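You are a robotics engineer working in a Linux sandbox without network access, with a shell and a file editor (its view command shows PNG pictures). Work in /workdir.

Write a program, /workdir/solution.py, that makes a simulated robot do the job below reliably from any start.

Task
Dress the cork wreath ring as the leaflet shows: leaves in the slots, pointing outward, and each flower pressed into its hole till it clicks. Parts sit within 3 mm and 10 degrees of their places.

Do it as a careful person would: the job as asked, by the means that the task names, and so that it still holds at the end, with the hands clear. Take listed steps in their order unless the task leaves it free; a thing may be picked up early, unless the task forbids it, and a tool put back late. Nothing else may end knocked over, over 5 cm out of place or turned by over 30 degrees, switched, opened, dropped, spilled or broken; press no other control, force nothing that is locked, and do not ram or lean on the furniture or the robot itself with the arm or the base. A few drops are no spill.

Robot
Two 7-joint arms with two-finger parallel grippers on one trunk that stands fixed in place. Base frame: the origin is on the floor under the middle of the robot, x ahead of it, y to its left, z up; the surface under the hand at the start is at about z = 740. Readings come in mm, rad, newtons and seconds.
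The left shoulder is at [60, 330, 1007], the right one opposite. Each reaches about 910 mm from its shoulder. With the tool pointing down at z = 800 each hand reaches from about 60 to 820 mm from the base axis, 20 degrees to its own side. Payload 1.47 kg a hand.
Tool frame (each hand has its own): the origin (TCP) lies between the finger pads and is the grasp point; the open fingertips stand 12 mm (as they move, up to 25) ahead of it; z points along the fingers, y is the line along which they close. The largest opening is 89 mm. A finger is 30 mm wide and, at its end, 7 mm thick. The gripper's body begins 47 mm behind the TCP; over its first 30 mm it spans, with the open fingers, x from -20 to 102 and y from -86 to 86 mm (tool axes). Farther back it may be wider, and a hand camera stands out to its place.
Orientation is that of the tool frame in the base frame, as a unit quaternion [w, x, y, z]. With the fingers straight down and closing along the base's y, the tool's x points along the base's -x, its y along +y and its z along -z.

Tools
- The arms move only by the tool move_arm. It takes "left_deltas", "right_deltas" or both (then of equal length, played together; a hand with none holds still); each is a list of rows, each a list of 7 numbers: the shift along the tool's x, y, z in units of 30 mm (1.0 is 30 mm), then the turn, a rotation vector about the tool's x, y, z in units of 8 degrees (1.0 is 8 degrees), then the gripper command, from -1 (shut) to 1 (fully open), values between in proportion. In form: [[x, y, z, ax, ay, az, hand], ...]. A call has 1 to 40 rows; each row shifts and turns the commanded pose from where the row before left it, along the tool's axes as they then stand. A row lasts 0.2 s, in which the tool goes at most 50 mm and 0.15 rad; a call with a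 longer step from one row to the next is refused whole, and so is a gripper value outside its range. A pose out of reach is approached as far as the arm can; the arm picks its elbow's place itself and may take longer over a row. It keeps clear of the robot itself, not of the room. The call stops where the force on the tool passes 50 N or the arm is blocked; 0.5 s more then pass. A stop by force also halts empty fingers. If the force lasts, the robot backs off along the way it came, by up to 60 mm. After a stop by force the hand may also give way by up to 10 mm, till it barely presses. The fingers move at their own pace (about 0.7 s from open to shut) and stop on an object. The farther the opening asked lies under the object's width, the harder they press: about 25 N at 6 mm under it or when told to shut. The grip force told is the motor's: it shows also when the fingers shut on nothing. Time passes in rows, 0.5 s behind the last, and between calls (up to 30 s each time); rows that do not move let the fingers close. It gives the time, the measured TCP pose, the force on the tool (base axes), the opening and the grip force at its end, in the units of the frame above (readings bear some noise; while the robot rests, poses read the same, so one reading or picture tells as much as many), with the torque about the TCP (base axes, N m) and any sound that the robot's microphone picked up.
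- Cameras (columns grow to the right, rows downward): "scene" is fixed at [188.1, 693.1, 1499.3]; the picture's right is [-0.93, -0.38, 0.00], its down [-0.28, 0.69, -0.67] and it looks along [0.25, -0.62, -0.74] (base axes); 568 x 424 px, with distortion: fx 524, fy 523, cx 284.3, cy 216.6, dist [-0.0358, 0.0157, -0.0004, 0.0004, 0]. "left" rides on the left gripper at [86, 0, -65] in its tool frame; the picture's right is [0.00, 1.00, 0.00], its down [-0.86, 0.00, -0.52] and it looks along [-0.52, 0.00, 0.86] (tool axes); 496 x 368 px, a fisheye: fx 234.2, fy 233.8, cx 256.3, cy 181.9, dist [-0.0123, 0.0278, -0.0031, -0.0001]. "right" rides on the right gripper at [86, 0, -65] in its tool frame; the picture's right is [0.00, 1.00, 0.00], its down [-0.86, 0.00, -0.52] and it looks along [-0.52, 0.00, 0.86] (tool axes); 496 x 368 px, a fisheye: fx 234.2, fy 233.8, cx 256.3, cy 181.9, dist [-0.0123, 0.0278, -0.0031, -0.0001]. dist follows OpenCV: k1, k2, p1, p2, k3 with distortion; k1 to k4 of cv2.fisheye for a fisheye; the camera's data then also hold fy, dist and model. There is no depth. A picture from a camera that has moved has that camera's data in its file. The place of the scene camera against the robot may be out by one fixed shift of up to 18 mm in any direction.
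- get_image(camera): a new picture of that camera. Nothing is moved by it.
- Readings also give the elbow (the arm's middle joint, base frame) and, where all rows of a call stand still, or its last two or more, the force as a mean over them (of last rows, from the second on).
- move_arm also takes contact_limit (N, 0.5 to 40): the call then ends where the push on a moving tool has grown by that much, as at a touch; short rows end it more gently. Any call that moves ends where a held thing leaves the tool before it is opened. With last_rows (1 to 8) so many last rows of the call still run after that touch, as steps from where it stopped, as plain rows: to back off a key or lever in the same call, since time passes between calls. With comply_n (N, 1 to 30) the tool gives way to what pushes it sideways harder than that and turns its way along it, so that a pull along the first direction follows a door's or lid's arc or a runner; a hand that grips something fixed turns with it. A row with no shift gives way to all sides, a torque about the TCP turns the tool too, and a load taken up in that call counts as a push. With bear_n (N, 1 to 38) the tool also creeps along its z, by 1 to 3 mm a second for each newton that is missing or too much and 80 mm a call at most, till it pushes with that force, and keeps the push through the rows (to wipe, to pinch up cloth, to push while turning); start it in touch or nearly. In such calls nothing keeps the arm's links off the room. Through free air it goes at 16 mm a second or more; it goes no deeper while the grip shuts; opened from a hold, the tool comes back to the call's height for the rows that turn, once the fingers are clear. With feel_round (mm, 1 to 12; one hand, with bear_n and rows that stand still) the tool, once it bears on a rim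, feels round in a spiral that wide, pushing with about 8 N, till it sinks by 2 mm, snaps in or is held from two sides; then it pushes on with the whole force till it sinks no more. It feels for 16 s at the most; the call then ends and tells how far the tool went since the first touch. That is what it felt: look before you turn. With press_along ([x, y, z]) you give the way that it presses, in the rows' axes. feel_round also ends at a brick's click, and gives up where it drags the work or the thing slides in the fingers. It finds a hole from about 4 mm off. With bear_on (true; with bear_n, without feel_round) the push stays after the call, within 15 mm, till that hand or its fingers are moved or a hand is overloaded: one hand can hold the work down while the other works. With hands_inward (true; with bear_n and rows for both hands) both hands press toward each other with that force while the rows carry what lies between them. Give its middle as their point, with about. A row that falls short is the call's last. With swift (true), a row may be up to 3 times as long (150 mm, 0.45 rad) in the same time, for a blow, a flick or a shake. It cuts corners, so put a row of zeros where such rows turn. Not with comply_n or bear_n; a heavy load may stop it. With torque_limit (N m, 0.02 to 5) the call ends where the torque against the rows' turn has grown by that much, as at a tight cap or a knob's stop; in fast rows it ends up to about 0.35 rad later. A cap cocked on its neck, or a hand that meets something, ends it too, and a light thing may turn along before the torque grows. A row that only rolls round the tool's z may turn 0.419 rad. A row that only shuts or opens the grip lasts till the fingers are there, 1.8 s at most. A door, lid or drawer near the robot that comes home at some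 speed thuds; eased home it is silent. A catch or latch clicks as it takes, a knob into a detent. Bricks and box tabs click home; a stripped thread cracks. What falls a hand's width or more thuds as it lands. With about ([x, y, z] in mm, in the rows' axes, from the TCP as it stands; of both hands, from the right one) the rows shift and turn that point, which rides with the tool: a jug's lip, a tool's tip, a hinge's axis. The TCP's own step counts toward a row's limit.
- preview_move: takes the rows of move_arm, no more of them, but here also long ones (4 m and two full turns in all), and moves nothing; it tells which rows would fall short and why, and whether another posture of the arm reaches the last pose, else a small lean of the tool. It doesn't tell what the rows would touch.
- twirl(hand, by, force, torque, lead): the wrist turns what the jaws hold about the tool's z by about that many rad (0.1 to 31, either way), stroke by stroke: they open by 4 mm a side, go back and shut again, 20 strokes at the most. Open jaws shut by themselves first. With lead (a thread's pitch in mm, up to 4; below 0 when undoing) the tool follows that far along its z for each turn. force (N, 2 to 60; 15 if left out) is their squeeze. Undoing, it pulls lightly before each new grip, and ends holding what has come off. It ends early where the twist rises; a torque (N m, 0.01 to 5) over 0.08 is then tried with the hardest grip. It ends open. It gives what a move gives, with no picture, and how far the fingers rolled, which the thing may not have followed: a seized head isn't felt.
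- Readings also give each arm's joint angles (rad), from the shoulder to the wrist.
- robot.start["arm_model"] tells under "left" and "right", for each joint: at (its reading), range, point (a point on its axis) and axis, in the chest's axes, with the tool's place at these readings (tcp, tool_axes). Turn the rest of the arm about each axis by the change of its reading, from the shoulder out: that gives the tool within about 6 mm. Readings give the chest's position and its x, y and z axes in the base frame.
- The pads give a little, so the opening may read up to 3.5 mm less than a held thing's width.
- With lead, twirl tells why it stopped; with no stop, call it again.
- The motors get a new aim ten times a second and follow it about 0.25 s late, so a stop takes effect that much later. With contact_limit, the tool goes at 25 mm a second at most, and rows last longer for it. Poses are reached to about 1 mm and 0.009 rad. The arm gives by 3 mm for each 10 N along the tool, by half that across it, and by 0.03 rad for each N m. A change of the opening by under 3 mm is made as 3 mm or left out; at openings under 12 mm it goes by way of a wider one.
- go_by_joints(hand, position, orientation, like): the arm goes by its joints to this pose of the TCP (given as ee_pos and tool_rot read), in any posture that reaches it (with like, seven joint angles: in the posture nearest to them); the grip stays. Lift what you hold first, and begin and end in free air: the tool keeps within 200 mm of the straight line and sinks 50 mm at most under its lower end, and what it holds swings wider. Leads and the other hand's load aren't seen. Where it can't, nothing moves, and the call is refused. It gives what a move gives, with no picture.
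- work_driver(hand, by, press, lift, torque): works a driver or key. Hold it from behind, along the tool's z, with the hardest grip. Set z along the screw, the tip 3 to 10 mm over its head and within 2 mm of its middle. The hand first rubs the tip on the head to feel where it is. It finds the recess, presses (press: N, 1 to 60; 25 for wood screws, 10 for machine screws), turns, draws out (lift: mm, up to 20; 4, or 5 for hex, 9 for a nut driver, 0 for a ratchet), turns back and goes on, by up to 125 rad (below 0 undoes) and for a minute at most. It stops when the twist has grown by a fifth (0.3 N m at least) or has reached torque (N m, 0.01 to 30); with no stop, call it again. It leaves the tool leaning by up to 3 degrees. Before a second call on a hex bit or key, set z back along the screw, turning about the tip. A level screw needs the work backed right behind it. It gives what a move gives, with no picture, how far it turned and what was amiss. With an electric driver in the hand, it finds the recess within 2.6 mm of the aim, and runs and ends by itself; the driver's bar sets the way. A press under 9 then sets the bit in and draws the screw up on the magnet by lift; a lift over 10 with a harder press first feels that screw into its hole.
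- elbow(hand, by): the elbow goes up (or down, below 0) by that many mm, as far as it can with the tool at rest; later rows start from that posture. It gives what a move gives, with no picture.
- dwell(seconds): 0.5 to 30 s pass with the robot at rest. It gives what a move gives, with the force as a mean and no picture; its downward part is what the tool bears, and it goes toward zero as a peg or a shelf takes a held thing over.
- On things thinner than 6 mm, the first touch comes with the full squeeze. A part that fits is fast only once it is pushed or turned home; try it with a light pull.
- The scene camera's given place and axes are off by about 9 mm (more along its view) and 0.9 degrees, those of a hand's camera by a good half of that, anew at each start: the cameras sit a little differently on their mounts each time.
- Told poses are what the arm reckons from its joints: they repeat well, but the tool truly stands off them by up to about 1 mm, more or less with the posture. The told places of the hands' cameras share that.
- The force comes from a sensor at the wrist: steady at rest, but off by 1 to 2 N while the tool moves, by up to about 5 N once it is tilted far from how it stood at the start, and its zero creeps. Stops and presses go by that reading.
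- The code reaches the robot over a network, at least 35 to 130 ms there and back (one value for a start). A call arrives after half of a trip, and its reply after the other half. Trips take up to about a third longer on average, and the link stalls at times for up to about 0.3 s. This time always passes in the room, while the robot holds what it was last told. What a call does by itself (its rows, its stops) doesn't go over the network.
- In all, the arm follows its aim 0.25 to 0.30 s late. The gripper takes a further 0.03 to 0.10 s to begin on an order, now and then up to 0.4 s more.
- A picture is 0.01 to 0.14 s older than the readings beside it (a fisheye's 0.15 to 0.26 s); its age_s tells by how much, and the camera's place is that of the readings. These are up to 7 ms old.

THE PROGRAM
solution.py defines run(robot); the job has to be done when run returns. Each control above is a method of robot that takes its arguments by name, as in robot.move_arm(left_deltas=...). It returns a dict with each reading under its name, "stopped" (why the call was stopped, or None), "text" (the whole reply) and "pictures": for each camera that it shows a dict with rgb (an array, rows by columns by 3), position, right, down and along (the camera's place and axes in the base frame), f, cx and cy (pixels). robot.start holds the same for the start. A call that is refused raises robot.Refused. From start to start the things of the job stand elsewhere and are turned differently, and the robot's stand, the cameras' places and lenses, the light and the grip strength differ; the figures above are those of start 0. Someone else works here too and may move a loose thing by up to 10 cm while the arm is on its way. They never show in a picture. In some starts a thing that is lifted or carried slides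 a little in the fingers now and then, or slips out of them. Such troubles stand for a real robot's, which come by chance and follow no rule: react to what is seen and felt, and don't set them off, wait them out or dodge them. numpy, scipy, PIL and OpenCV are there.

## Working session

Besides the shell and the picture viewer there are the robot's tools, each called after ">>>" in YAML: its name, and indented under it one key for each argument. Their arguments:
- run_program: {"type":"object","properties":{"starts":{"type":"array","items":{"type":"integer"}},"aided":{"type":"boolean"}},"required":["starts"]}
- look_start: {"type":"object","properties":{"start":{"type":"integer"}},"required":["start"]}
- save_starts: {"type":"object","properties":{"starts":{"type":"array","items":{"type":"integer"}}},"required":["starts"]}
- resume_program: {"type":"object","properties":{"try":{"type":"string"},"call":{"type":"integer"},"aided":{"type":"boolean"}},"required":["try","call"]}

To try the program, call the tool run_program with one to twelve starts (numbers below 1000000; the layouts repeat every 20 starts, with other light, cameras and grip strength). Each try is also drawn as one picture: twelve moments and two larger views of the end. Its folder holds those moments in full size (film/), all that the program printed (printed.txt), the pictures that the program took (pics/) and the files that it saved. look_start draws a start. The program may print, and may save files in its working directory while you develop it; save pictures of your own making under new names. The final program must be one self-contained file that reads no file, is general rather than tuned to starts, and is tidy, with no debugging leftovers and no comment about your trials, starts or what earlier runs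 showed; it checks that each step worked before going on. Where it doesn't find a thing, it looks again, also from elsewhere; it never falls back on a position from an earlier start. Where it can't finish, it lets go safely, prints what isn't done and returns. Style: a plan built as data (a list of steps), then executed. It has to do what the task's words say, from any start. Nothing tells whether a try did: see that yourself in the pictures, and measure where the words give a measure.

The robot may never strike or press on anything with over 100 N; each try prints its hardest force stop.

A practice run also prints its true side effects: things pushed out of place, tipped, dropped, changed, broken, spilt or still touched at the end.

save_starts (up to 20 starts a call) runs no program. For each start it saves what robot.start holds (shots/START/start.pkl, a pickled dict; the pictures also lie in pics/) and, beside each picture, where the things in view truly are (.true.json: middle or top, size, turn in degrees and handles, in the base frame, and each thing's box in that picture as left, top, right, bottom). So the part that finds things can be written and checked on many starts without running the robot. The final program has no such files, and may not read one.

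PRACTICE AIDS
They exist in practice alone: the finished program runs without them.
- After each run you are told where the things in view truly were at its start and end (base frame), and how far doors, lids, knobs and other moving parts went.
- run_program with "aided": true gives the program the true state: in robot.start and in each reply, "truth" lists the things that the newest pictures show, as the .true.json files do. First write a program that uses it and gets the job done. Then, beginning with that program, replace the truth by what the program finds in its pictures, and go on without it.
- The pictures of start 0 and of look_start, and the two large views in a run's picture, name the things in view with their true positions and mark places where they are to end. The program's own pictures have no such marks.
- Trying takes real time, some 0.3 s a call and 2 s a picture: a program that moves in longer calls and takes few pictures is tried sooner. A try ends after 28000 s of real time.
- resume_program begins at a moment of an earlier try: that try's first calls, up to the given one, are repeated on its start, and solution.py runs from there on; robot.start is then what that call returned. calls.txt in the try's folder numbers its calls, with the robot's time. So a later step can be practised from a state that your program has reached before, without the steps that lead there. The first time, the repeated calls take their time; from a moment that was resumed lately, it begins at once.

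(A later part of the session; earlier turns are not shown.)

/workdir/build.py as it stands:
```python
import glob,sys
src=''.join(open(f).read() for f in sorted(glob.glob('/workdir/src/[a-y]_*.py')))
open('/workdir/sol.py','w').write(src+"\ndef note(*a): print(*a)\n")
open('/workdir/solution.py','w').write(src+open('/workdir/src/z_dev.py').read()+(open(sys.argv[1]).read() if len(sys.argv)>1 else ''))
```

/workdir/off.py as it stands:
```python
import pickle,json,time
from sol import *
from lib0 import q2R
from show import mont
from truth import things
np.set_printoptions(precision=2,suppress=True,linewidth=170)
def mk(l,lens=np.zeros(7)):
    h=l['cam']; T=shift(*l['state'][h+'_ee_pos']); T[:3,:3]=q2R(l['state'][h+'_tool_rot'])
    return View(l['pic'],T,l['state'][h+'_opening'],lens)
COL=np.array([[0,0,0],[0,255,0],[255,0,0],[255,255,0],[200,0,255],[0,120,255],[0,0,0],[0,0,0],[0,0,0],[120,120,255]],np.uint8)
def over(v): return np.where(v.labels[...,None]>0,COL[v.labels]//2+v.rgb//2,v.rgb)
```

```bash
cd /workdir && cat src/e_site.py src/f_job.py
```

```text
# ---------------------------------------------------------------- what stands on the table

def blueness(view):
    r, g, b = cv2.split(blur(view.colours(), 1.5))
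    return np.clip(np.log((b + 0.03) / (np.sqrt(r * g) + 0.03)), -1, 1)


def tall_things(views, ring):
    """A height map of the table with the cloths, the leaflet that leans back, and the wall."""
    tint, (ahead, aside) = share(views, blueness, TABLE + 10), np.moveaxis(GRID - ring[:2, 3], -1, 0)
    cloth = grow(shrink((tint > 0.5) & (ahead > -120) | (tint < -0.25) & (aside > 400), 14), 17)
    paper = grow(shrink((tint > 0.22) & (ahead > RING_OUTER) & (abs(aside) < 400), 3), 3)
    leaflet = np.maximum.accumulate(shrink(grow(paper, 16), 16))
    behind = elbow_room(grow(shrink(leaflet, 20), 22))
    wall = ((tint > 0.14)[abs(ahead[:, 0]) < 150].mean(0) > 0.75) & (aside[0] < -550)
    wall = grow(np.maximum.accumulate(wall[::-1])[None, ::-1], 12)
    return TABLE + np.maximum(np.maximum(60 * cloth, 3 * behind), 600 * wall)


def spot_parts(views, kind):
    """The rough places of the parts of a kind."""
    level, radius = (762, 9) if kind == 'leaf' else (774, 17)
    seen = share(views, lambda view: shrink(grow(view.labels == LABELS[kind], 3), 3), level)
    kernel = disc(radius / CELL).astype(np.float32)
    solid = cv2.filter2D(seen, -1, kernel / kernel.sum())
    crowded = cv2.blur(seen, (45, 45)) > 0.6
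    return [np.r_[at, level] for at in peaks(solid * ~crowded + 0.1 * blur(seen, 4), 0.42, 40, 16)]


def on_board(board, margin=0.0):
    local = (GRID - board.pose[:2, 3]) @ board.pose[:2, :2]
    return (abs(local) < np.array(board.half) + margin).all(-1)


def near(point, radius):
    return norm(GRID - point[:2], axis=-1) < radius


def elbow_room(free):
    """For each cell, how far it is to the nearest one that is not free."""
    return CELL * cv2.distanceTransform(free.astype(np.uint8), cv2.DIST_L2, 5)


class Ground:
    """Heights to keep the hand above, once with a narrow margin and once with a wide one."""

    def __init__(self, heights):
        self.narrow, self.wide = (cv2.dilate(heights.astype(np.float32), disc(cells)) for cells in (1, 3))

    def cost(self, points):
        """None if one of the points would strike, else how near they come to it, from 0 to 1."""
        at = cell(points)
        if (points[:, 2] - self.narrow[at]).min() < 1.2:
            return None
        return float(np.clip(1 - (points[:, 2] - self.wide[at]).min() / 3, 0, 1))


@lru_cache(maxsize=None)
def hand_points(*openings):
    return np.vstack([HAND_BODY] + [piece for opening in openings for piece in finger_pieces(opening, 5)])


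# ---------------------------------------------------------------- grasps

# tool: where the hand goes; held: the part's pose in the hand then; opening: before it shuts on width.
Grasp = namedtuple('Grasp', 'cost tool held opening width')

# The hand against a leaf that it holds by the bud, ready for the ring.
BUD_GRASP = tool_pose(SHAPES['leaf'].hold, 0) @ shift(8, 0, -20)


def levelled(part):
    """The part's pose with its y level, so that level fingers can take it; one for each way they may face."""
    pose, middle = part.pose, SHAPES[part.kind].hold
    if part.kind == 'leaf':
        turns = [turn(z=heading(pose[:, 0])) @ turn(y=-np.degrees(np.arcsin(pose[2, 0])))]
    elif not 10 < tilt(pose) < 170:
        turns = [turn(z=yaw) @ turn(y=tilt(pose)) for yaw in range(0, 360, 15)]
    else:
        turns = [turn(z=heading(pose[:, 2])) @ turn(y=tilt(pose))]
    return [shift(*place(pose, middle)) @ way @ inv(shift(*middle)) for way in turns]


def face_up(leaf):
    return tilt(leaf.pose) < 45 and abs(leaf.pose[2, 1]) < 0.45


def best_grasp(arm, ground, options):
    """The cheapest of the options that the arm reaches without striking anything, or None."""
    best = None
    for option in sorted((o._replace(cost=o.cost + arm.strain(o.tool)) for o in options), key=lambda o: o.cost):
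        if best is not None and best.cost <= option.cost:
            break
        if arm.works_at(option.tool):
            crowding = ground.cost(place(option.tool, hand_points(option.opening, option.width)))
            if crowding is not None and (best is None or option.cost + 3 * crowding < best.cost):
                best = option._replace(cost=option.cost + 3 * crowding)
    return best


def placing_grasps(part):
    """The grasps from which a part can go straight into the ring, its peg in sight of the hand's camera."""
    shape, leaf = SHAPES[part.kind], part.kind == 'leaf'
    if not (face_up(part) if leaf else tilt(part.pose) < 70):
        return
    leans, sideways, depths, openings = ((0, 7, -7, 14, -12), (-8, -4), (20, 22, 24), (28, 22)) if leaf else \
                                        ((-18, -22), (-2, -6, -10), (17, 20, 23, 26), (62, 55))
    for lean, x, z, opening in product(leans, sideways, depths, openings):
        in_part = tool_pose(shape.hold, 0, lean) @ shift(-x, 0, -z)
        if place(in_part, finger_pieces(shape.width)[0])[:, 2].min() > 1.5:
            cost = abs(lean - leans[0]) / 8 + abs(x - sideways[0]) / 8 + abs(z - depths[0]) / 4
            for pose in levelled(part):
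                yield Grasp(cost + (opening != openings[0]), pose @ in_part, inv(in_part), opening, shape.width)


def passing_grasps(leaf):
    """The grasps by a leaf's tab or blade that leave its bud free for the other hand."""
    for yaw, pitch, x, opening in product((0, 180), (0, 10, -10), (0, -6, 6), (20, 14)):
        in_part = turn(z=yaw) @ turn(y=pitch) @ shift(x)
        in_part = shift(z=-2.5 - place(in_part, finger_pieces(3)[0])[:, 2].max()) @ in_part
        if (leaf.pose @ in_part)[2, 2] < -0.7:
            yield Grasp(abs(pitch) / 10 + abs(x) / 6 + (opening < 20), leaf.pose @ in_part, inv(in_part), opening, 3)
    for side, yaw, pitch, opening in product((90, -90), (0, 180), (35, 25, 45), (24, 16)):
        in_part = shift(34, 0, 6) @ turn(x=side) @ turn(y=-pitch) @ turn(z=yaw) @ shift(z=-21)
        if (leaf.pose @ in_part)[2, 2] < -0.55:
            yield Grasp(abs(pitch - 35) / 10 + (opening < 24), leaf.pose @ in_part, inv(in_part), opening, 3)


def carrying_grasps(part):
    """Any grasps by a flower's head or a leaf's bud that serve to lay it down elsewhere."""
    shape, leaf = SHAPES[part.kind], part.kind == 'leaf'
    if leaf and not face_up(part):
        return
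    sideways, depths, openings = ((0, -8, 8), (20, 23), (28, 20)) if leaf else ((0, -8, 8), (15, 20, 25), (62, 54))
    for pose, yaw, pitch, x, z, opening in product(levelled(part), (0, 180), (0, 15, -15, 30), sideways, depths, openings):
        tool = tool_pose(place(pose, shape.hold), heading(pose[:, 1]) - 90 + yaw, pitch) @ shift(-x, 0, -z)
        cost = abs(pitch) / 15 + abs(x) / 8 + abs(z - depths[0]) / 5 + (opening != openings[0])
        yield Grasp(cost, tool, inv(tool) @ pose, opening, shape.width)


def ring_facings(kind):
    """How a part may be turned on its place: a flower such that the fingers stand across the ring."""
    return [np.eye(4)] if kind == 'leaf' else [turn(z=100), turn(z=-100)]


# ---------------------------------------------------------------- the table as it is known

@dataclass(eq=False)
class Loose:
    """A part that has been spotted, and how often it was passed over."""
    kind: str
    middle: np.ndarray
    snags: int = 0


class Site:
    """Both arms, and what they have seen of the table."""

    def __init__(self, robot):
        self.arms, self.busy = [Arm(robot, side) for side in ('left', 'right')], None
        self.ring, self.boards, self.tall = None, [], np.full(GRID.shape[:2], TABLE)
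        self.loose, self.filled = [], {}

    def use(self, arm):
        """Give the middle of the table to this arm."""
        if self.busy not in (None, arm):
            self.busy.park(0 if self.ring is None else self.ring[1, 3])
        self.busy = arm
        return arm

    def other(self, arm):
        return self.arms[arm is self.arms[0]]

    def seek_ring(self, arm):
        """Look for the ring from above: where it was last, then elsewhere."""
        points = [(470, 0), (560, 100), (560, -80), (400, 120), (400, -100)]
        for point, twist in product(points if self.ring is None else [self.ring[:2, 3]] + points, (100, 260)):
            view = arm.look_from(arm.hovering((*point, 1000), twist, 15))
            ring = find_ring([view])
            if ring is not None:
                ring = match_leaves(view, ring, [name for name, kind in self.filled.items() if kind == 'leaf'])
                self.ring = match_marks(dark_marks(view, ring), ring, 12)[0]
                note('ring', self.ring[:2, 3], heading(self.ring[:, 0]))
                return
        raise Trouble('the ring is not to be found')

    def calibrate(self, arm):
        """Find how the hand's camera truly sits, from the ring's holes seen from several sides."""
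        arm.lens = np.zeros(7)
        self.seek_ring(self.use(arm))
        views = [arm.look_from(arm.hovering((*self.ring[:2, 3], z), twist, pitch)) for z, twist, pitch in
                 ((870, 50, 0), (930, 115, 18), (880, 180, -10), (900, 245, 18), (870, 310, 0))]
        ring, lens = self.ring, arm.lens
        for gate in (30, 8):
            sightings = []
            for view in views:
                view.adjust(lens)
                pairs = match_marks(dark_marks(view, ring), ring, gate)[1]
                if len(pairs) > 5:
                    sightings.append((view, list(pairs), view.pixels(list(pairs.values()))))
            if len(sightings) < 4:
                raise Trouble(f'the {arm.side} camera saw too little of the ring')
            lens, ring, error = calibrate(sightings, ring)
        note('calib', arm.side, lens, error, [len(s[1]) for s in sightings], ring[:2, 3], heading(ring[:, 0]))
        if error > 0.3:
            raise Trouble(f'the views of the {arm.side} camera do not agree')
        arm.lens, self.ring = lens, ring

    def look_for_loose(self, arm, pose):
        """A view in which the parts that sit in the ring do not count."""
        view = arm.look_from(pose)
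        for name, kind in self.filled.items():
            view.ignore(seat(self.ring, name), SHAPES[kind].pieces)
        return view

    def survey(self):
        """Look over the whole table for the boards, the parts and whatever is in the way."""
        views, (x, y) = [], self.ring[:2, 3]
        for arm in sorted(self.arms, key=lambda arm: arm is not self.busy):
            self.use(arm)
            for ahead, aside, twist, pitch in ((-30, 110, 50, 25), (10, 360, 0, 20), (-30, 400, -130, 20),
                                               (10, 170, -110, 20)):
                point = (np.clip(x, 440, 560) + ahead, np.clip(y, -80, 100) + arm.sign * aside, 1060)
                views.append(self.look_for_loose(arm, arm.hovering(point, 180 + arm.sign * twist, pitch)))
        self.boards, self.tall = find_boards(views), tall_things(views, self.ring)
        self.loose = [Loose(kind, middle, 2 * (self.tall[cell(middle)] > TABLE))
                      for kind in SHAPES for middle in spot_parts(views, kind)]
        note('loose', [(s.kind[0], s.middle[:2].round(), s.snags) for s in self.loose])

    def heights(self, loose, with_ring=True):
        """A height map of the table with these loose parts on it."""
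        heights = self.tall.copy()

        def stand(area, top):
            heights[area] = np.maximum(heights[area], top)

        for board in self.boards:
            stand(on_board(board), BOARD_TOP)
        if with_ring:
            stand(near(self.ring[:, 3], RING_OUTER + 1) & ~near(self.ring[:, 3], RING_INNER - 1), RING_TOP)
            for name, kind in self.filled.items():
                spots = (((0, 0, 16), 8), ((20, 0, 14), 14), ((42, 0, 14), 14)) if kind == 'leaf' else (((0, 0, 38), 24),)
                for point, radius in spots:
                    stand(near(place(seat(self.ring, name), point), radius), RING_TOP + point[2])
        for spot in loose:
            radius, top = (34, 778) if spot.kind == 'leaf' else (25, 797)
            stand(near(spot.middle, radius), top)
        return heights

    def surroundings(self, part, views):
        """The ground round a part, as close views show it."""
        middle, pieces = place(part.pose, SHAPES[part.kind].middle), SHAPES[part.kind].pieces
        flowers = [Loose(kind, at) for kind in SHAPES if kind != 'leaf' for at in spot_parts(views, kind)]
        flowers = [spot for spot in flowers if 25 < norm((spot.middle - middle)[:2]) < 110]
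        heights = self.heights(flowers + [spot for spot in self.loose if norm((spot.middle - middle)[:2]) > 100])
        leaves = share(views, lambda view: (view.labels == LABELS['leaf']) & ~grow(view.draw(part.pose, pieces), 5), 763)
        leaves = grow(shrink(leaves > 0.55, 1), 2) & near(middle, 110)
        heights[leaves] = np.maximum(heights[leaves], 778)
        return Ground(heights)

    def examine(self, arm, spot):
        """Look at a part from three sides. Gives the part, or None, and the views."""
        arm.asked, ground = 89, Ground(self.tall)
        now = 180 + arm.sign * np.degrees(arm.joints[6])
        for spacing, twist in product((1.0, 0.7, 0.4), sorted(range(60, 301, 30), key=lambda twist: abs(twist - now))):
            yaw = arm.bearing(spot.middle) + twist
            points = place(shift(*spot.middle[:2], CARRY_HEIGHT) @ turn(z=yaw),
                           spacing * np.array([(60, 100, 0), (-30, 0, 0), (60, -100, 0)]))
            poses = [tool_pose(point, yaw) for point in points]
            if all(arm.reaches(pose) and ground.cost(place(pose, hand_points(89))) == 0 for pose in poses):
                views = [self.look_for_loose(arm, pose) for pose in poses]
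                part = locate(spot.kind, views, spot.middle)
                return (part if part and part.quality > 0.7 else None), views
        return None, []

    def sight(self, view, name):
        """A place on the ring as a close view shows it, or None if the view does not bear it out."""
        ring, pairs = match_marks(dark_marks(view, self.ring), self.ring, 12)
        index = list(PLACES).index(name)
        if name.startswith('slot'):
            pairs.pop(index, None)
            found = len(pairs) > 3 and sum(norm(MARKS[k] - MARKS[index]) < 100 for k in pairs) > 1
        else:
            seated = [place(seat(ring, other), (30, 0, 9)) for other, kind in self.filled.items() if kind == 'leaf']
            labels = view.labels_at(np.reshape(seated, (-1, 3)))
            found = index in pairs and (labels == PLAIN).sum() <= (labels == LABELS['leaf']).sum()
        if not found:
            return None
        self.ring = ring
        weights = (10 + norm(MARKS[list(pairs)] - MARKS[index], axis=1)) ** -4.0
        return shift(*np.average(list(pairs.values()) - place(ring, MARKS[list(pairs)]), 0, weights)) @ seat(ring, name)

    def inspect(self):
        """See that every part is still in its place; a place without its part counts as open again."""
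        arm = self.use(self.busy)
        arm.asked = 89
        self.seek_ring(arm)
        views = [arm.look(), arm.look_from(arm.hovering((*self.ring[:2, 3], 1000), 200, 15))]
        for name, kind in list(self.filled.items()):
            patch = box((22, 44), (-6, 6), (9, 9), 3) if kind == 'leaf' else box((-15, 15), (-15, 15), (26, 26), 5)
            labels = np.concatenate([view.labels_at(place(seat(self.ring, name), patch)) for view in views])
            if (labels == LABELS[kind]).sum() <= (labels == PLAIN).sum() / (1 if kind == 'leaf' else 3):
                note('MISSING', name)
                del self.filled[name]
```

```bash
cd /workdir && cat src/g_job.py src/z_dev.py; cat lv.py; ls runs
```

```text
# ---------------------------------------------------------------- the handling

# Where the peg is set down on one try after another, from where the place is seen.
DITHER = ((0, 0), (0, 0), (0.8, 0), (-0.8, 0), (0, 0.7), (0, -0.7), (1.7, 0), (-1.7, 0))

# The turns in which a part may be laid down, the handiest first.
LEAF_LAYINGS = [turn(y=18), turn(y=8) @ turn(x=180), turn(x=90), turn(x=-90)]
FLOWER_LAYINGS = [turn(y=side * angle) for angle in (54, 70, 88, 120) for side in (1, -1)]


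class Job(Site):
    def get_ready(self):
        for arm in self.arms:
            arm.park(50)

    def put(self, kind, name):
        """Bring a part of this kind into its place, unless there is one."""
        if name not in self.filled:
            self.insert(self.fetch(kind, name), name)

    def recover(self):
        """Free both hands and look anew."""
        self.let_go()
        self.seek_ring(self.use(self.busy or self.arms[0]))
        if all(arm.lens.any() for arm in self.arms):
            self.survey()

    def let_go(self):
        for arm in sorted(self.arms, key=lambda arm: arm is not self.busy):
            if arm.load and arm.opening > 1.5:
                self.lay_down(self.use(arm))
            arm.load = None
            arm.lift(max(0, CARRY_HEIGHT - arm.aim[2, 3]))
            arm.set_fingers(89)

    def stand_clear(self):
        self.let_go()
        for arm in self.arms:
            arm.park(0 if self.ring is None else self.ring[1, 3])

    # -- taking a part

    def fetch(self, kind, name):
        """Take a loose part of this kind, ready for its place. Gives the arm that holds it."""
        for _ in range(14):
            spots = [spot for spot in self.loose if spot.kind == kind and spot.snags < 3]
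            if not spots:
                break
            spot = min(spots, key=self.rank)
            arm = self.use(self.arms[int(spot.middle[1] < self.ring[1, 3])])
            part, views = self.examine(arm, spot)
            if part is None:
                note('none', spot.middle)
                spot.snags = 3
                continue
            spot.middle, ground = place(part.pose, SHAPES[kind].middle), self.surroundings(part, views)
            grasp, taker = best_grasp(arm, ground, placing_grasps(part)), arm
            note('part', kind, part.pose[:3, 3], tilt(part.pose), part.pose[2, 1], heading(part.pose[:, 0 if kind == 'leaf' else 2]), part.quality, grasp and (grasp.cost, tool_angles(grasp.tool)))
            if grasp is None:
                spot.snags += 1
                if min(spots, key=self.rank) is not spot:
                    continue
                grasp, taker = best_grasp(arm, ground, carrying_grasps(part)), None
            if grasp is None and kind == 'leaf':
                grasp, taker = best_grasp(arm, ground, passing_grasps(part)), self.other(arm)
            if grasp is None:
                note('NO GRASP')
                continue
            held = grasp.held if taker is arm else inv(BUD_GRASP)
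            if taker and not self.facings(taker, kind, held, seat(self.ring, name)):
                self.drag_ring(taker, kind, held, name)
                spot.snags = max(0, spot.snags - 1)
                continue
            self.grip(arm, part, grasp)
            self.loose.remove(spot)
            if taker is None:
                self.lay_down(arm)
                continue
            if taker is not arm:
                self.pass_over(arm, taker)
            return taker
        raise Trouble(f'no {kind} could be taken')

    def rank(self, spot):
        """Parts that lie on the ring come first, then those on the boards; awkward ones come last."""
        on_ring = norm((spot.middle - self.ring[:3, 3])[:2]) < RING_OUTER + 30
        return spot.snags - 1.5 * on_ring - 0.2 * any(on_board(board, -20)[cell(spot.middle)] for board in self.boards)

    def grip(self, arm, part, grasp):
        arm.set_fingers(grasp.opening)
        view = arm.look_from(shift(z=35) @ grasp.tool)
        outline = Outline(view, part.kind, place(part.pose, SHAPES[part.kind].middle))
        note('still', quality(part.kind, part.pose, [outline]), tool_angles(grasp.tool), grasp.cost)
        if quality(part.kind, part.pose, [outline]) < 0.6:
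            raise Trouble(f'the {part.kind} is no longer where it was')
        arm.lower(grasp.tool)
        arm.set_fingers(grasp.width - 7)
        off = (inv(arm.pose) @ grasp.tool)[:3, 3]
        note('grip', arm.opening, arm.force, off)
        if not arm.holds(grasp.width):
            arm.set_fingers(grasp.opening)
            raise Trouble(f'the fingers did not shut on the {part.kind} as they should')
        arm.load = part.kind, shift(off[0], 0, off[2]) @ grasp.held
        arm.lift(22, 8)
        if not arm.holds(grasp.width):
            raise Trouble(f'the {part.kind} slipped out')

    def pass_over(self, giver, taker):
        """Hand a leaf over above the table, so that the taker gets it by the bud."""
        kind, held = giver.load
        axes = np.array([held[2, :3], BUD_GRASP[:3, 2], BUD_GRASP[:3, 0]])
        half = np.arccos(np.clip(axes[0] @ axes[1], -1, 1)) / 2
        wanted = [(0, -arm.sign * np.sin(half), -np.cos(half)) for arm in (giver, taker)] + [(0, 0, 1)]
        leaf = shift(np.clip(self.ring[0, 3], 430, 530), self.ring[1, 3] / 2, 940)
        leaf[:3, :3] = Rotation.align_vectors(wanted, axes, [1, 1, half > 1.2])[0].as_matrix()
        width = giver.opening
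        giver.travel(leaf @ inv(held))
        try:
            taker.asked = 32
            taker.travel(leaf @ BUD_GRASP @ shift(z=-110))
            taker.move(leaf @ BUD_GRASP @ shift(z=-30))
            note('pass', giver.joints, taker.joints, giver.opening, taker.look() and '')
            if not giver.holds(width):
                raise Trouble('the leaf slipped out')
            taker.feel(leaf @ BUD_GRASP, 3, 2)
            taker.set_fingers(SHAPES[kind].width - 7)
            off = (inv(taker.pose) @ leaf @ BUD_GRASP)[:3, 3]
            note('passed', off, taker.opening, taker.force, giver.force, taker.look() and '')
            if not taker.holds(SHAPES[kind].width):
                taker.set_fingers(32)
                raise Trouble('the other hand did not get the leaf')
            giver.set_fingers(20)
            giver.load, taker.load = None, (kind, shift(off[0], 0, off[2]) @ inv(BUD_GRASP))
        finally:
            empty, self.busy = (taker, giver) if giver.load else (giver, taker)
            empty.move(empty.aim @ shift(z=-110))
            empty.park(self.ring[1, 3])

    def lay_down(self, arm):
        """Lay the held part on a free patch of a board, if possible so that it is easy to take again."""
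        kind, held = arm.load
        shape, width, heights = SHAPES[kind], round(arm.opening), self.heights(self.loose)
        ground, room = Ground(heights), elbow_room(heights == BOARD_TOP)
        handy = np.minimum(room, 50) - abs(norm(GRID - arm.shoulder[:2], axis=-1) - 440) / 20
        pose = next(self.layings(arm, ground, peaks(handy * (room > 28), 0, 45, 8), width), None)
        if pose is None:
            raise Trouble(f'there is no room to lay the {kind} down')
        arm.travel(shift(z=25) @ pose @ inv(held))
        arm.feel(shift(z=-8) @ pose @ inv(held), 2, 1.5)
        note('laid', place(pose, shape.middle), tilt(pose), heading(pose[:, 2]), (arm.pose @ held)[2, 3] - pose[2, 3])
        arm.set_fingers(width + 14)
        arm.load = None
        self.loose.insert(0, Loose(kind, place(pose, shape.middle)))
        arm.move(arm.aim @ shift(z=-35), 12)

    def layings(self, arm, ground, patches, width):
        """Poses in which the arm can lay its part on one of the patches, the best first."""
        kind, held = arm.load
        shape, rests = SHAPES[kind], LEAF_LAYINGS if kind == 'leaf' else FLOWER_LAYINGS
        for choosy, rest, patch in product((True, False), rests, patches):
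            if tilt(rest @ inv(held)) < 125:
                continue
            rest = rest @ inv(shift(*shape.middle))
            height = BOARD_TOP - place(rest, np.vstack([*shape.pieces, shape.peg]))[:, 2].min()
            options = []
            for yaw in range(0, 360, 30):
                pose = shift(*patch, height) @ turn(z=yaw) @ rest
                laying = best_grasp(arm, ground, [Grasp(0, pose @ inv(held), held, width + 14, width)])
                taking = best_grasp(arm, ground, placing_grasps(Part(kind, pose, 1))) if choosy and laying else laying
                if taking:
                    options.append((laying.cost + taking.cost, yaw, pose))
            if options:
                yield min(options)[2]

    # -- the ring

    def facings(self, arm, kind, held, target):
        """The turns on a place in which the arm reaches it, the easiest first."""
        tools = [(target @ facing @ inv(held), facing) for facing in ring_facings(kind)]
        return [facing for tool, facing in sorted(tools, key=lambda pair: arm.strain(pair[0])) if arm.works_at(tool)]

    def drag_ring(self, arm, kind, held, name):
        """Hook a hand into the ring and draw it as little as will bring the places within reach."""
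        heights, centre = self.heights(self.loose, with_ring=False), self.ring[:2, 3]
        limits = [(room, min(least, room[cell(centre)] - 2)) for room, least in
                  ((elbow_room(heights == TABLE), RING_OUTER + 6), (elbow_room(heights <= BOARD_TOP), RING_OUTER + 46))]
        front = min([board.pose[0, 3] for board in self.boards], default=centre[0]) - 80
        spare = 15 * compass(arm.bearing(centre))

        def serves(move, names):
            path, ring = cell(centre + np.linspace(0, 1, 8)[:, None] * move), shift(*(move + spare)) @ self.ring
            return (centre[0] + move[0] > front and all(room[path].min() >= least for room, least in limits)
                    and all(self.facings(arm, kind, held, seat(ring, other)) for other in names))

        moves = sorted(box((-160, 60), (-140, 140), (0, 0), 9.9)[::2, :2], key=norm)
        wanted = [[other for other in PLACES if other[:4] == name[:4] and other not in self.filled], [name]]
        move = next((move for names in wanted for move in moves if serves(move, names)), None)
        if move is None:
            raise Trouble(f'{name} cannot be brought within reach')
        way = np.r_[compass(heading(move)), 0]
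        hooks = [tool_pose((*centre, TABLE + 32) + 30 * way, heading(move) + side) for side in (90, -90)]
        hook = min(hooks, key=self.use(arm).strain)
        arm.travel(shift(z=CARRY_HEIGHT - hook[2, 3]) @ hook)
        arm.set_fingers(0)
        try:
            arm.lower(hook)
            arm.feel(shift(*(norm(move) + 22) * way) @ hook, 12, 5)
            note('drag', move, arm.pose[:2, 3] - hook[:2, 3], arm.force)
            arm.move(shift(*-20 * way) @ arm.aim)
        finally:
            arm.lift(CARRY_HEIGHT - arm.aim[2, 3])
        arm.asked = 89
        self.seek_ring(arm)

    # -- putting a part in

    def line_up(self, arm, name):
        """Hover beside a place and see it and the held part together. Gives the pose that the part is to have."""
        for back, high, lost in ((0, 0, False), (5, 6, False), (0, 0, True), (5, 6, False), (10, 14, False)):
            if lost:
                self.seek_ring(arm)
            kind, held = arm.load
            facings = self.facings(arm, kind, held, seat(self.ring, name))
            if not facings:
                raise Trouble(f'{name} is out of reach')
            hover = shift((-15 if kind == 'leaf' else 4) + back, 0, high + 11 - SHAPES[kind].peg[2])
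            goal = seat(self.ring, name) @ facings[0] @ hover @ inv(held)
            if norm(goal[:3, 3] - arm.aim[:3, 3]) > 35:
                arm.travel(shift(z=30) @ goal)
            arm.lower(goal)
            if not arm.holds(SHAPES[kind].width):
                raise Trouble(f'the {kind} slipped out')
            view = arm.look()
            target, pose = self.sight(view, name), measure_held(view, kind, view.tool @ held)
            if pose is not None:
                arm.load = kind, inv(view.tool) @ pose
                change = inv(held) @ arm.load[1]
                note('held', place(change, SHAPES[kind].peg) - SHAPES[kind].peg, rotation_vector(change))
            if target is not None and pose is not None:
                return target @ facings[0]
            note('UNSEEN', target is None, pose is None)
        raise Trouble(f'{name} and the {arm.load[0]} could not be lined up')

    def insert(self, arm, name):
        kind = arm.load[0]
        shape, depth = SHAPES[kind], -SHAPES[kind].peg[2]

        def height():
            return (arm.pose @ arm.load[1] @ (*shape.peg, 1))[2] - RING_TOP

        def push(limit, most):
            """Gives how far the part sank."""
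            before = height()
            arm.feel(shift(z=-min(most, before + depth + 3)) @ arm.aim, limit, 0.8)
            note('  push', limit, place(inv(target) @ arm.pose @ arm.load[1], shape.peg), arm.force, arm.clicked)
            return before - height()

        arm.clicked = False
        for attempt, dither in enumerate(DITHER):
            target = self.line_up(arm, name)
            note('try', name, attempt)
            arm.move(target @ shift(*dither, depth + height()) @ inv(arm.load[1]))
            push(3, 32)
            while -8 < height() < 1.5 and push(6, 8) > 0.5:
                pass
            if height() <= -8:
                break
            # The peg stands on the ring's top, which shows how low it hangs in the hand.
            if attempt == 0 or height() > 0:
                arm.load = kind, inv(arm.pose) @ shift(z=-height()) @ arm.pose @ arm.load[1]
            arm.lift(11 - height())
        else:
            raise Trouble(f'the {kind} does not go into {name}')
        for limit in (5, 8) if kind == 'leaf' else (8, 13, 20):
            if not (height() < 1 - depth if kind == 'leaf' else arm.clicked):
                push(limit, 7)
        arm.set_fingers(shape.width + 12)
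        arm.load = None
        arm.lift(50)
        if kind != 'leaf' and not arm.clicked:
            self.press_home(arm, target)
        self.check(arm.look(), kind, target)
        self.filled[name] = kind

    def press_home(self, arm, target):
        """Press on a flower with the shut fingertips till it clicks."""
        over = tool_pose(place(target, (0, 0, 80)), tool_angles(arm.aim)[2])
        arm.move(shift(z=25) @ over)
        arm.set_fingers(0)
        arm.move(over)
        for limit in (12, 22, 34):
            if not arm.clicked:
                arm.feel(shift(z=-27) @ over, limit, 1)
                note('  home', limit, arm.pose[2, 3], arm.force, arm.clicked)
        arm.move(shift(z=25) @ over)
        arm.set_fingers(89)
        if not arm.clicked:
            raise Trouble('the flower did not click')

    @staticmethod
    def check(view, kind, target):
        """See that a part sits in its place."""
        outlines = [Outline(view, kind, place(target, SHAPES[kind].middle))]
        pose = fit_pose(kind, target, outlines, np.array([9, 9, 0.02, 0.02, 0.02, 9 if kind == 'leaf' else 0.02]))
        error = inv(target) @ pose
        note('check', error[:3, 3], rotation_vector(error), quality(kind, pose, outlines))
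        far = norm(error[:3, 3]) > (3 if kind == 'leaf' else 6) or norm(rotation_vector(error)) > 9
        if far or quality(kind, pose, outlines) < 0.6:
            raise Trouble(f'the {kind} does not sit in its place')


# ---------------------------------------------------------------- the plan

Step = namedtuple('Step', 'action arguments', defaults=[()])
TRIES = 4


def opening_steps(job):
    return [Step(job.get_ready), *(Step(job.calibrate, (arm,)) for arm in job.arms), Step(job.survey)]


def dressing_steps(job):
    """The leaflet's steps. After each the wreath is inspected, and whatever is missing is put in again."""
    steps, puts = [], []
    for kind, names in LEAFLET:
        # Awkward leaves come last and by the right hand, so the places nearest to it are kept for them.
        names = sorted(names, key=lambda name: -norm(seat(job.ring, name)[:3, 3] - job.arms[1].shoulder))
        new = [Step(job.put, (kind, name)) for name in names]
        puts += new
        steps += new + [Step(job.inspect)] + puts
    return steps


def execute(job, step):
    """Do a step, looking anew after each trouble. Tells whether it worked."""
    for attempt in range(TRIES):
        try:
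            if attempt:
                job.recover()
            step.action(*step.arguments)
            return True
        except Trouble as trouble:
            note('TROUBLE', step.action.__name__, trouble)
            print(f'{step.action.__name__}: {trouble}')
    return False


def run(robot):
    job = Job(robot)
    if all(execute(job, step) for step in opening_steps(job)):
        for step in dressing_steps(job):
            execute(job, step)
    execute(job, Step(job.stand_clear))
    missing = [f'{kind} in {name}' for kind, names in LEAFLET for name in names if name not in job.filled]
    print('Not done: ' + ', '.join(missing) if missing else 'The wreath is dressed.')


import os, pickle, sys, time
np.set_printoptions(precision=1, suppress=True, linewidth=250)
_n = [0]; _t = [0]
def _fmt(x):
    if isinstance(x, (float, np.floating)): return f'{x:.2f}'
    if isinstance(x, np.ndarray): return '[' + ' '.join(f'{v:.1f}' for v in x.ravel()) + ']'
    if isinstance(x, (list, tuple)): return '(' + ' '.join(_fmt(v) for v in x) + ')'
    if isinstance(x, dict): return ' '.join(f'{k}:{_fmt(v)}' for k, v in x.items())
    return str(x)[:150]
def note(*a):
    with open('log.txt', 'a') as f: f.write(f'{_t[0]:.0f}s p{_n[0] - 1} ' + ' '.join(_fmt(x) for x in a) + '\n')
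_init = View.__init__
def _vinit(self, picture, tool, opening, lens):
    _init(self, picture, tool, opening, lens)
    if _t[0]:
        os.makedirs('views', exist_ok=True)
        pickle.dump((picture, tool, opening, lens), open(f'views/{_n[0]}.pkl', 'wb')); _n[0] += 1
View.__init__ = _vinit
_read = Arm.read
def _aread(self, reply):
    _read(self, reply); _t[0] = reply['time_s'] + 1e-3
    if reply.get('stopped') or 'sound' in reply['text']:
        with open('stops.txt', 'a') as f: f.write(f"{_t[0]:.0f}s {reply['stopped']} | {[l for l in reply['text'].split(chr(10)) if not l.startswith(('left', 'right', 'chest', 'time_s', 'stopped'))]}\n")
Arm.read = _aread
from off import *
import glob
def LV(run,n,lens=None):
    p,t,o,l=pickle.load(open(f'{glob.glob("runs/"+run+"*")[0]}/views/{n}.pkl','rb')); return View(p,t,o,l if lens is None else lens)
if __name__=='__main__':
    import sys
    run=sys.argv[1]; idx=eval(sys.argv[2]); cols=int(sys.argv[3]); sc=float(sys.argv[4]); crop=eval(sys.argv[5]) if len(sys.argv)>5 else None
    ims=[]
    for i in idx:
        im=LV(run,i).rgb
        if crop: im=im[crop[1]:crop[3],crop[0]:crop[2]]
        im=cv2.resize(im,None,fx=sc,fy=sc,interpolation=cv2.INTER_CUBIC); cv2.putText(im,str(i),(4,16),0,.55,(255,255,0),1); ims.append(im)
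    mont(ims,'v/m.png',cols)
002_start1
003_start0
004_start0
005_start0
006_start0
007_start0
008_start1
008_start13
008_start15
008_start17
008_start3
008_start7
009_start0
010_start8
011_start8
012_start15
013_start8
014_start0
014_start17
```

```bash
cd /workdir && python3 build.py && python3 -c "import sol" && echo ok
```

```text
ok
```

>>> run_program:
  starts: [8,0,2,15]
  aided: true

```text
start 8: the program ran to its end; ended at 1631 s after 1105 calls; force stops 0; side effects: none; picture: runs/015_start8/film.png
truly, at the start (base frame, mm): cork wreath ring middle [458.0, 58.0, 757.0], turned 9.0 degrees; leaf pick middle [320.0, 434.0, 759.0], turned -91.0 degrees; leaf pick middle [318.0, 327.0, 759.0], turned -91.0 degrees; leaf pick middle [507.0, 525.0, 747.0], turned -2.0 degrees; leaf pick middle [361.0, 523.0, 747.0], turned -20.0 degrees; leaf pick middle [440.0, 432.0, 759.0], turned -91.0 degrees; leaf pick middle [438.0, 325.0, 759.0], turned -91.0 degrees; leaf pick middle [500.0, 431.0, 759.0], turned -91.0 degrees; leaf pick middle [498.0, 324.0, 759.0], turned -91.0 degrees; paper rose middle [360.0, -357.0, 765.0], turned 21.0 degrees; paper poppy middle [499.0, -167.0, 769.0], turned -55.0 degrees; paper dahlia middle [520.0, -408.0, 765.0], turned -80.0 degrees; paper poppy middle [255.0, -298.0, 765.0], turned 111.0 degrees; paper rose middle [350.0, -153.0, 769.0], turned 65.0 degrees; paper dahlia middle [417.0, -234.0, 769.0], turned 105.0 degrees; paper poppy middle [485.0, -316.0, 769.0], turned 145.0 degrees
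truly, at the end (base frame, mm): cork wreath ring middle [458.0, 60.0, 757.0], turned 9.0 degrees; leaf pick middle [583.0, -4.0, 765.0], turned -26.0 degrees; leaf pick middle [480.0, 198.0, 765.0], turned 81.0 degrees; leaf pick middle [359.0, -40.0, 765.0], turned -134.0 degrees; leaf pick middle [320.0, 38.0, 765.0], turned -171.0 degrees; leaf pick middle [333.0, 123.0, 765.0], turned 154.0 degrees; leaf pick middle [597.0, 81.0, 765.0], turned 9.0 degrees; leaf pick middle [394.0, 185.0, 765.0], turned 117.0 degrees; leaf pick middle [557.0, 159.0, 765.0], turned 45.0 degrees; paper rose middle [414.0, -27.0, 775.0], turned -16.0 degrees; paper poppy middle [502.0, 146.0, 775.0], turned 71.0 degrees; paper dahlia middle [372.0, 16.0, 775.0], turned 92.0 degrees; paper poppy middle [255.0, -298.0, 765.0], turned 111.0 degrees; paper rose middle [443.0, 155.0, 775.0], turned -146.0 degrees; paper dahlia middle [545.0, 104.0, 775.0], turned -9.0 degrees; paper poppy middle [554.0, 45.0, 775.0], turned 55.0 degrees
put: no poppy could be taken
put: no poppy could be taken
put: no poppy could be taken
put: no poppy could be taken
put: no poppy could be taken
put: no poppy could be taken
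put: no poppy could be taken
put: no poppy could be taken
put: no poppy could be taken
put: no poppy could be taken
put: no poppy could be taken
put: no poppy could be taken
Not done: poppy in hole 7

start 0: the program ran to its end; ended at 2234 s after 1450 calls; force stops 0; side effects: none; picture: runs/015_start0/film.png
truly, at the start (base frame, mm): cork wreath ring middle [405.0, -29.0, 757.0], turned -19.0 degrees; leaf pick middle [315.0, 350.0, 759.0], turned -90.0 degrees; leaf pick middle [293.0, 219.0, 759.0], turned -46.0 degrees; leaf pick middle [517.0, 406.0, 754.0], turned -70.0 degrees; leaf pick middle [375.0, 243.0, 759.0], turned -90.0 degrees; leaf pick middle [435.0, 350.0, 759.0], turned -90.0 degrees; leaf pick middle [435.0, 243.0, 759.0], turned -90.0 degrees; leaf pick middle [568.0, 266.0, 751.0], turned -89.0 degrees; leaf pick middle [510.0, 233.0, 759.0], turned -177.0 degrees; paper rose middle [276.0, -360.0, 765.0], turned 29.0 degrees; paper poppy middle [538.0, -252.0, 756.0], turned 81.0 degrees; paper dahlia middle [387.0, -512.0, 765.0], turned 149.0 degrees; paper poppy middle [273.0, -518.0, 765.0], turned -143.0 degrees; paper rose middle [273.0, -258.0, 756.0], turned -140.0 degrees; paper dahlia middle [405.0, -350.0, 769.0], turned 110.0 degrees; paper poppy middle [480.0, -425.0, 769.0], turned 150.0 degrees
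truly, at the end (base frame, mm): cork wreath ring middle [407.0, -25.0, 757.0], turned -20.0 degrees; leaf pick middle [411.0, 116.0, 765.0], turned 89.0 degrees; leaf pick middle [486.0, -140.0, 765.0], turned -56.0 degrees; leaf pick middle [328.0, 91.0, 765.0], turned 125.0 degrees; leaf pick middle [542.0, 14.0, 765.0], turned 16.0 degrees; leaf pick middle [493.0, 86.0, 765.0], turned 53.0 degrees; leaf pick middle [539.0, -72.0, 765.0], turned -19.0 degrees; leaf pick middle [272.0, -65.0, 765.0], turned -163.0 degrees; leaf pick middle [274.0, 22.0, 765.0], turned 161.0 degrees; paper rose middle [276.0, -360.0, 765.0], turned 29.0 degrees; paper poppy middle [484.0, -84.0, 775.0], turned -64.0 degrees; paper dahlia middle [310.0, -22.0, 775.0], turned -83.0 degrees; paper poppy middle [330.0, 34.0, 775.0], turned -35.0 degrees; paper rose middle [273.0, -258.0, 756.0], turned -140.0 degrees; paper dahlia middle [504.0, -27.0, 775.0], turned -126.0 degrees; paper poppy middle [487.0, 30.0, 775.0], turned -80.0 degrees
put: no rose could be taken
put: no rose could be taken
put: no rose could be taken
put: no rose could be taken
put: no rose could be taken
put: no rose could be taken
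put: no rose could be taken
put: no rose could be taken
put: no rose could be taken
put: no rose could be taken
put: no rose could be taken
put: no rose could be taken
put: no rose could be taken
put: no rose could be taken
put: no rose could be taken
put: no rose could be taken
put: no rose could be taken
put: no rose could be taken
put: no rose could be taken
put: no rose could be taken
put: no rose could be taken
put: no rose could be taken
put: no rose could be taken
put: no rose could be taken
put: no rose could be taken
put: no rose could be taken
put: no rose could be taken
put: no rose could be taken
put: no rose could be taken
put: no rose could be taken
put: no rose could be taken
put: no rose could be taken
Not done: rose in hole 1, rose in hole 9

start 2: the program ran to its end; ended at 1047 s after 640 calls; force stops 0; side effects: none; picture: runs/015_start2/film.png
truly, at the start (base frame, mm): cork wreath ring middle [574.0, 136.0, 757.0], turned -175.0 degrees; leaf pick middle [398.0, 481.0, 759.0], turned -86.0 degrees; leaf pick middle [406.0, 374.0, 759.0], turned -86.0 degrees; leaf pick middle [670.0, 549.0, 747.0], turned 23.0 degrees; leaf pick middle [466.0, 378.0, 759.0], turned -86.0 degrees; leaf pick middle [518.0, 489.0, 759.0], turned -86.0 degrees; leaf pick middle [525.0, 382.0, 759.0], turned -86.0 degrees; leaf pick middle [578.0, 493.0, 759.0], turned -86.0 degrees; leaf pick middle [585.0, 386.0, 759.0], turned -86.0 degrees; paper rose middle [405.0, -349.0, 765.0], turned 47.0 degrees; paper poppy middle [400.0, -257.0, 765.0], turned -2.0 degrees; paper dahlia middle [444.0, -178.0, 769.0], turned -7.0 degrees; paper poppy middle [522.0, -250.0, 769.0], turned 33.0 degrees; paper rose middle [368.0, -96.0,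 765.0], turned -155.0 degrees; paper dahlia middle [519.0, -175.0, 769.0], turned 113.0 degrees; paper poppy middle [510.0, -358.0, 765.0], turned -141.0 degrees
truly, at the end (base frame, mm): cork wreath ring middle [466.0, 94.0, 757.0], turned -177.0 degrees; leaf pick middle [349.0, 171.0, 765.0], turned 146.0 degrees; leaf pick middle [575.0, 182.0, 765.0], turned 38.0 degrees; leaf pick middle [357.0, 5.0, 765.0], turned -141.0 degrees; leaf pick middle [518.0, -36.0, 765.0], turned -67.0 degrees; leaf pick middle [325.0, 86.0, 765.0], turned -177.0 degrees; leaf pick middle [585.0, 19.0, 765.0], turned -31.0 degrees; leaf pick middle [431.0, -42.0, 765.0], turned -103.0 degrees; leaf pick middle [606.0, 102.0, 765.0], turned 3.0 degrees; paper rose middle [405.0, 169.0, 775.0], turned -105.0 degrees; paper poppy middle [414.0, 13.0, 775.0], turned -59.0 degrees; paper dahlia middle [376.0, 59.0, 775.0], turned 100.0 degrees; paper poppy middle [560.0, 69.0, 775.0], turned -31.0 degrees; paper rose middle [471.0, -3.0, 775.0], turned 168.0 degrees; paper dahlia middle [556.0, 129.0, 775.0], turned -16.0 degrees; paper poppy middle [372.0, 119.0, 775.0], turned -54.0 degrees
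The wreath is dressed.

start 15: the program ran to its end; ended at 1425 s after 907 calls; force stops 1, the hardest at 50 N; side effects: none; picture: runs/015_start15/film.png
truly, at the start (base frame, mm): cork wreath ring middle [536.0, -79.0, 757.0], turned 24.0 degrees; leaf pick middle [415.0, 300.0, 759.0], turned -90.0 degrees; leaf pick middle [330.0, 153.0, 751.0], turned -109.0 degrees; leaf pick middle [355.0, 381.0, 747.0], turned 150.0 degrees; leaf pick middle [355.0, 273.0, 747.0], turned -122.0 degrees; leaf pick middle [535.0, 300.0, 759.0], turned -90.0 degrees; leaf pick middle [535.0, 193.0, 759.0], turned -90.0 degrees; leaf pick middle [595.0, 300.0, 759.0], turned -90.0 degrees; leaf pick middle [624.0, 160.0, 754.0], turned 146.0 degrees; paper rose middle [414.0, -568.0, 765.0], turned 139.0 degrees; paper poppy middle [580.0, -325.0, 769.0], turned -50.0 degrees; paper dahlia middle [372.0, -489.0, 756.0], turned 125.0 degrees; paper poppy middle [588.0, -565.0, 765.0], turned -4.0 degrees; paper rose middle [430.0, -325.0, 769.0], turned 70.0 degrees; paper dahlia middle [505.0, -400.0, 769.0], turned 110.0 degrees; paper poppy middle [580.0, -475.0, 769.0], turned 150.0 degrees
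truly, at the end (base frame, mm): cork wreath ring middle [507.0, -71.0, 757.0], turned 26.0 degrees; leaf pick middle [488.0, 68.0, 765.0], turned 98.0 degrees; leaf pick middle [380.0, -132.0, 765.0], turned -154.0 degrees; leaf pick middle [368.0, -46.0, 765.0], turned 169.0 degrees; leaf pick middle [439.0, -195.0, 765.0], turned -119.0 degrees; leaf pick middle [633.0, -11.0, 765.0], turned 26.0 degrees; leaf pick middle [573.0, 52.0, 765.0], turned 62.0 degrees; leaf pick middle [645.0, -97.0, 765.0], turned -11.0 degrees; leaf pick middle [410.0, 30.0, 765.0], turned 134.0 degrees; paper rose middle [489.0, -167.0, 775.0], turned 146.0 degrees; paper poppy middle [524.0, 24.0, 775.0], turned -47.0 degrees; paper dahlia middle [436.0, -138.0, 775.0], turned 75.0 degrees; paper poppy middle [410.0, -84.0, 775.0], turned 134.0 degrees; paper rose middle [592.0, -118.0, 775.0], turned 128.0 degrees; paper dahlia middle [577.0, -4.0, 775.0], turned 89.0 degrees; paper poppy middle [603.0, -59.0, 775.0], turned -108.0 degrees
put: the left arm did not get through: stopped (left hand): the force on the tool passed its limit at 50 N (the readings are from after the stop); the commanded pose is now the measured one
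put: no leaf could be taken
The wreath is dressed.
```

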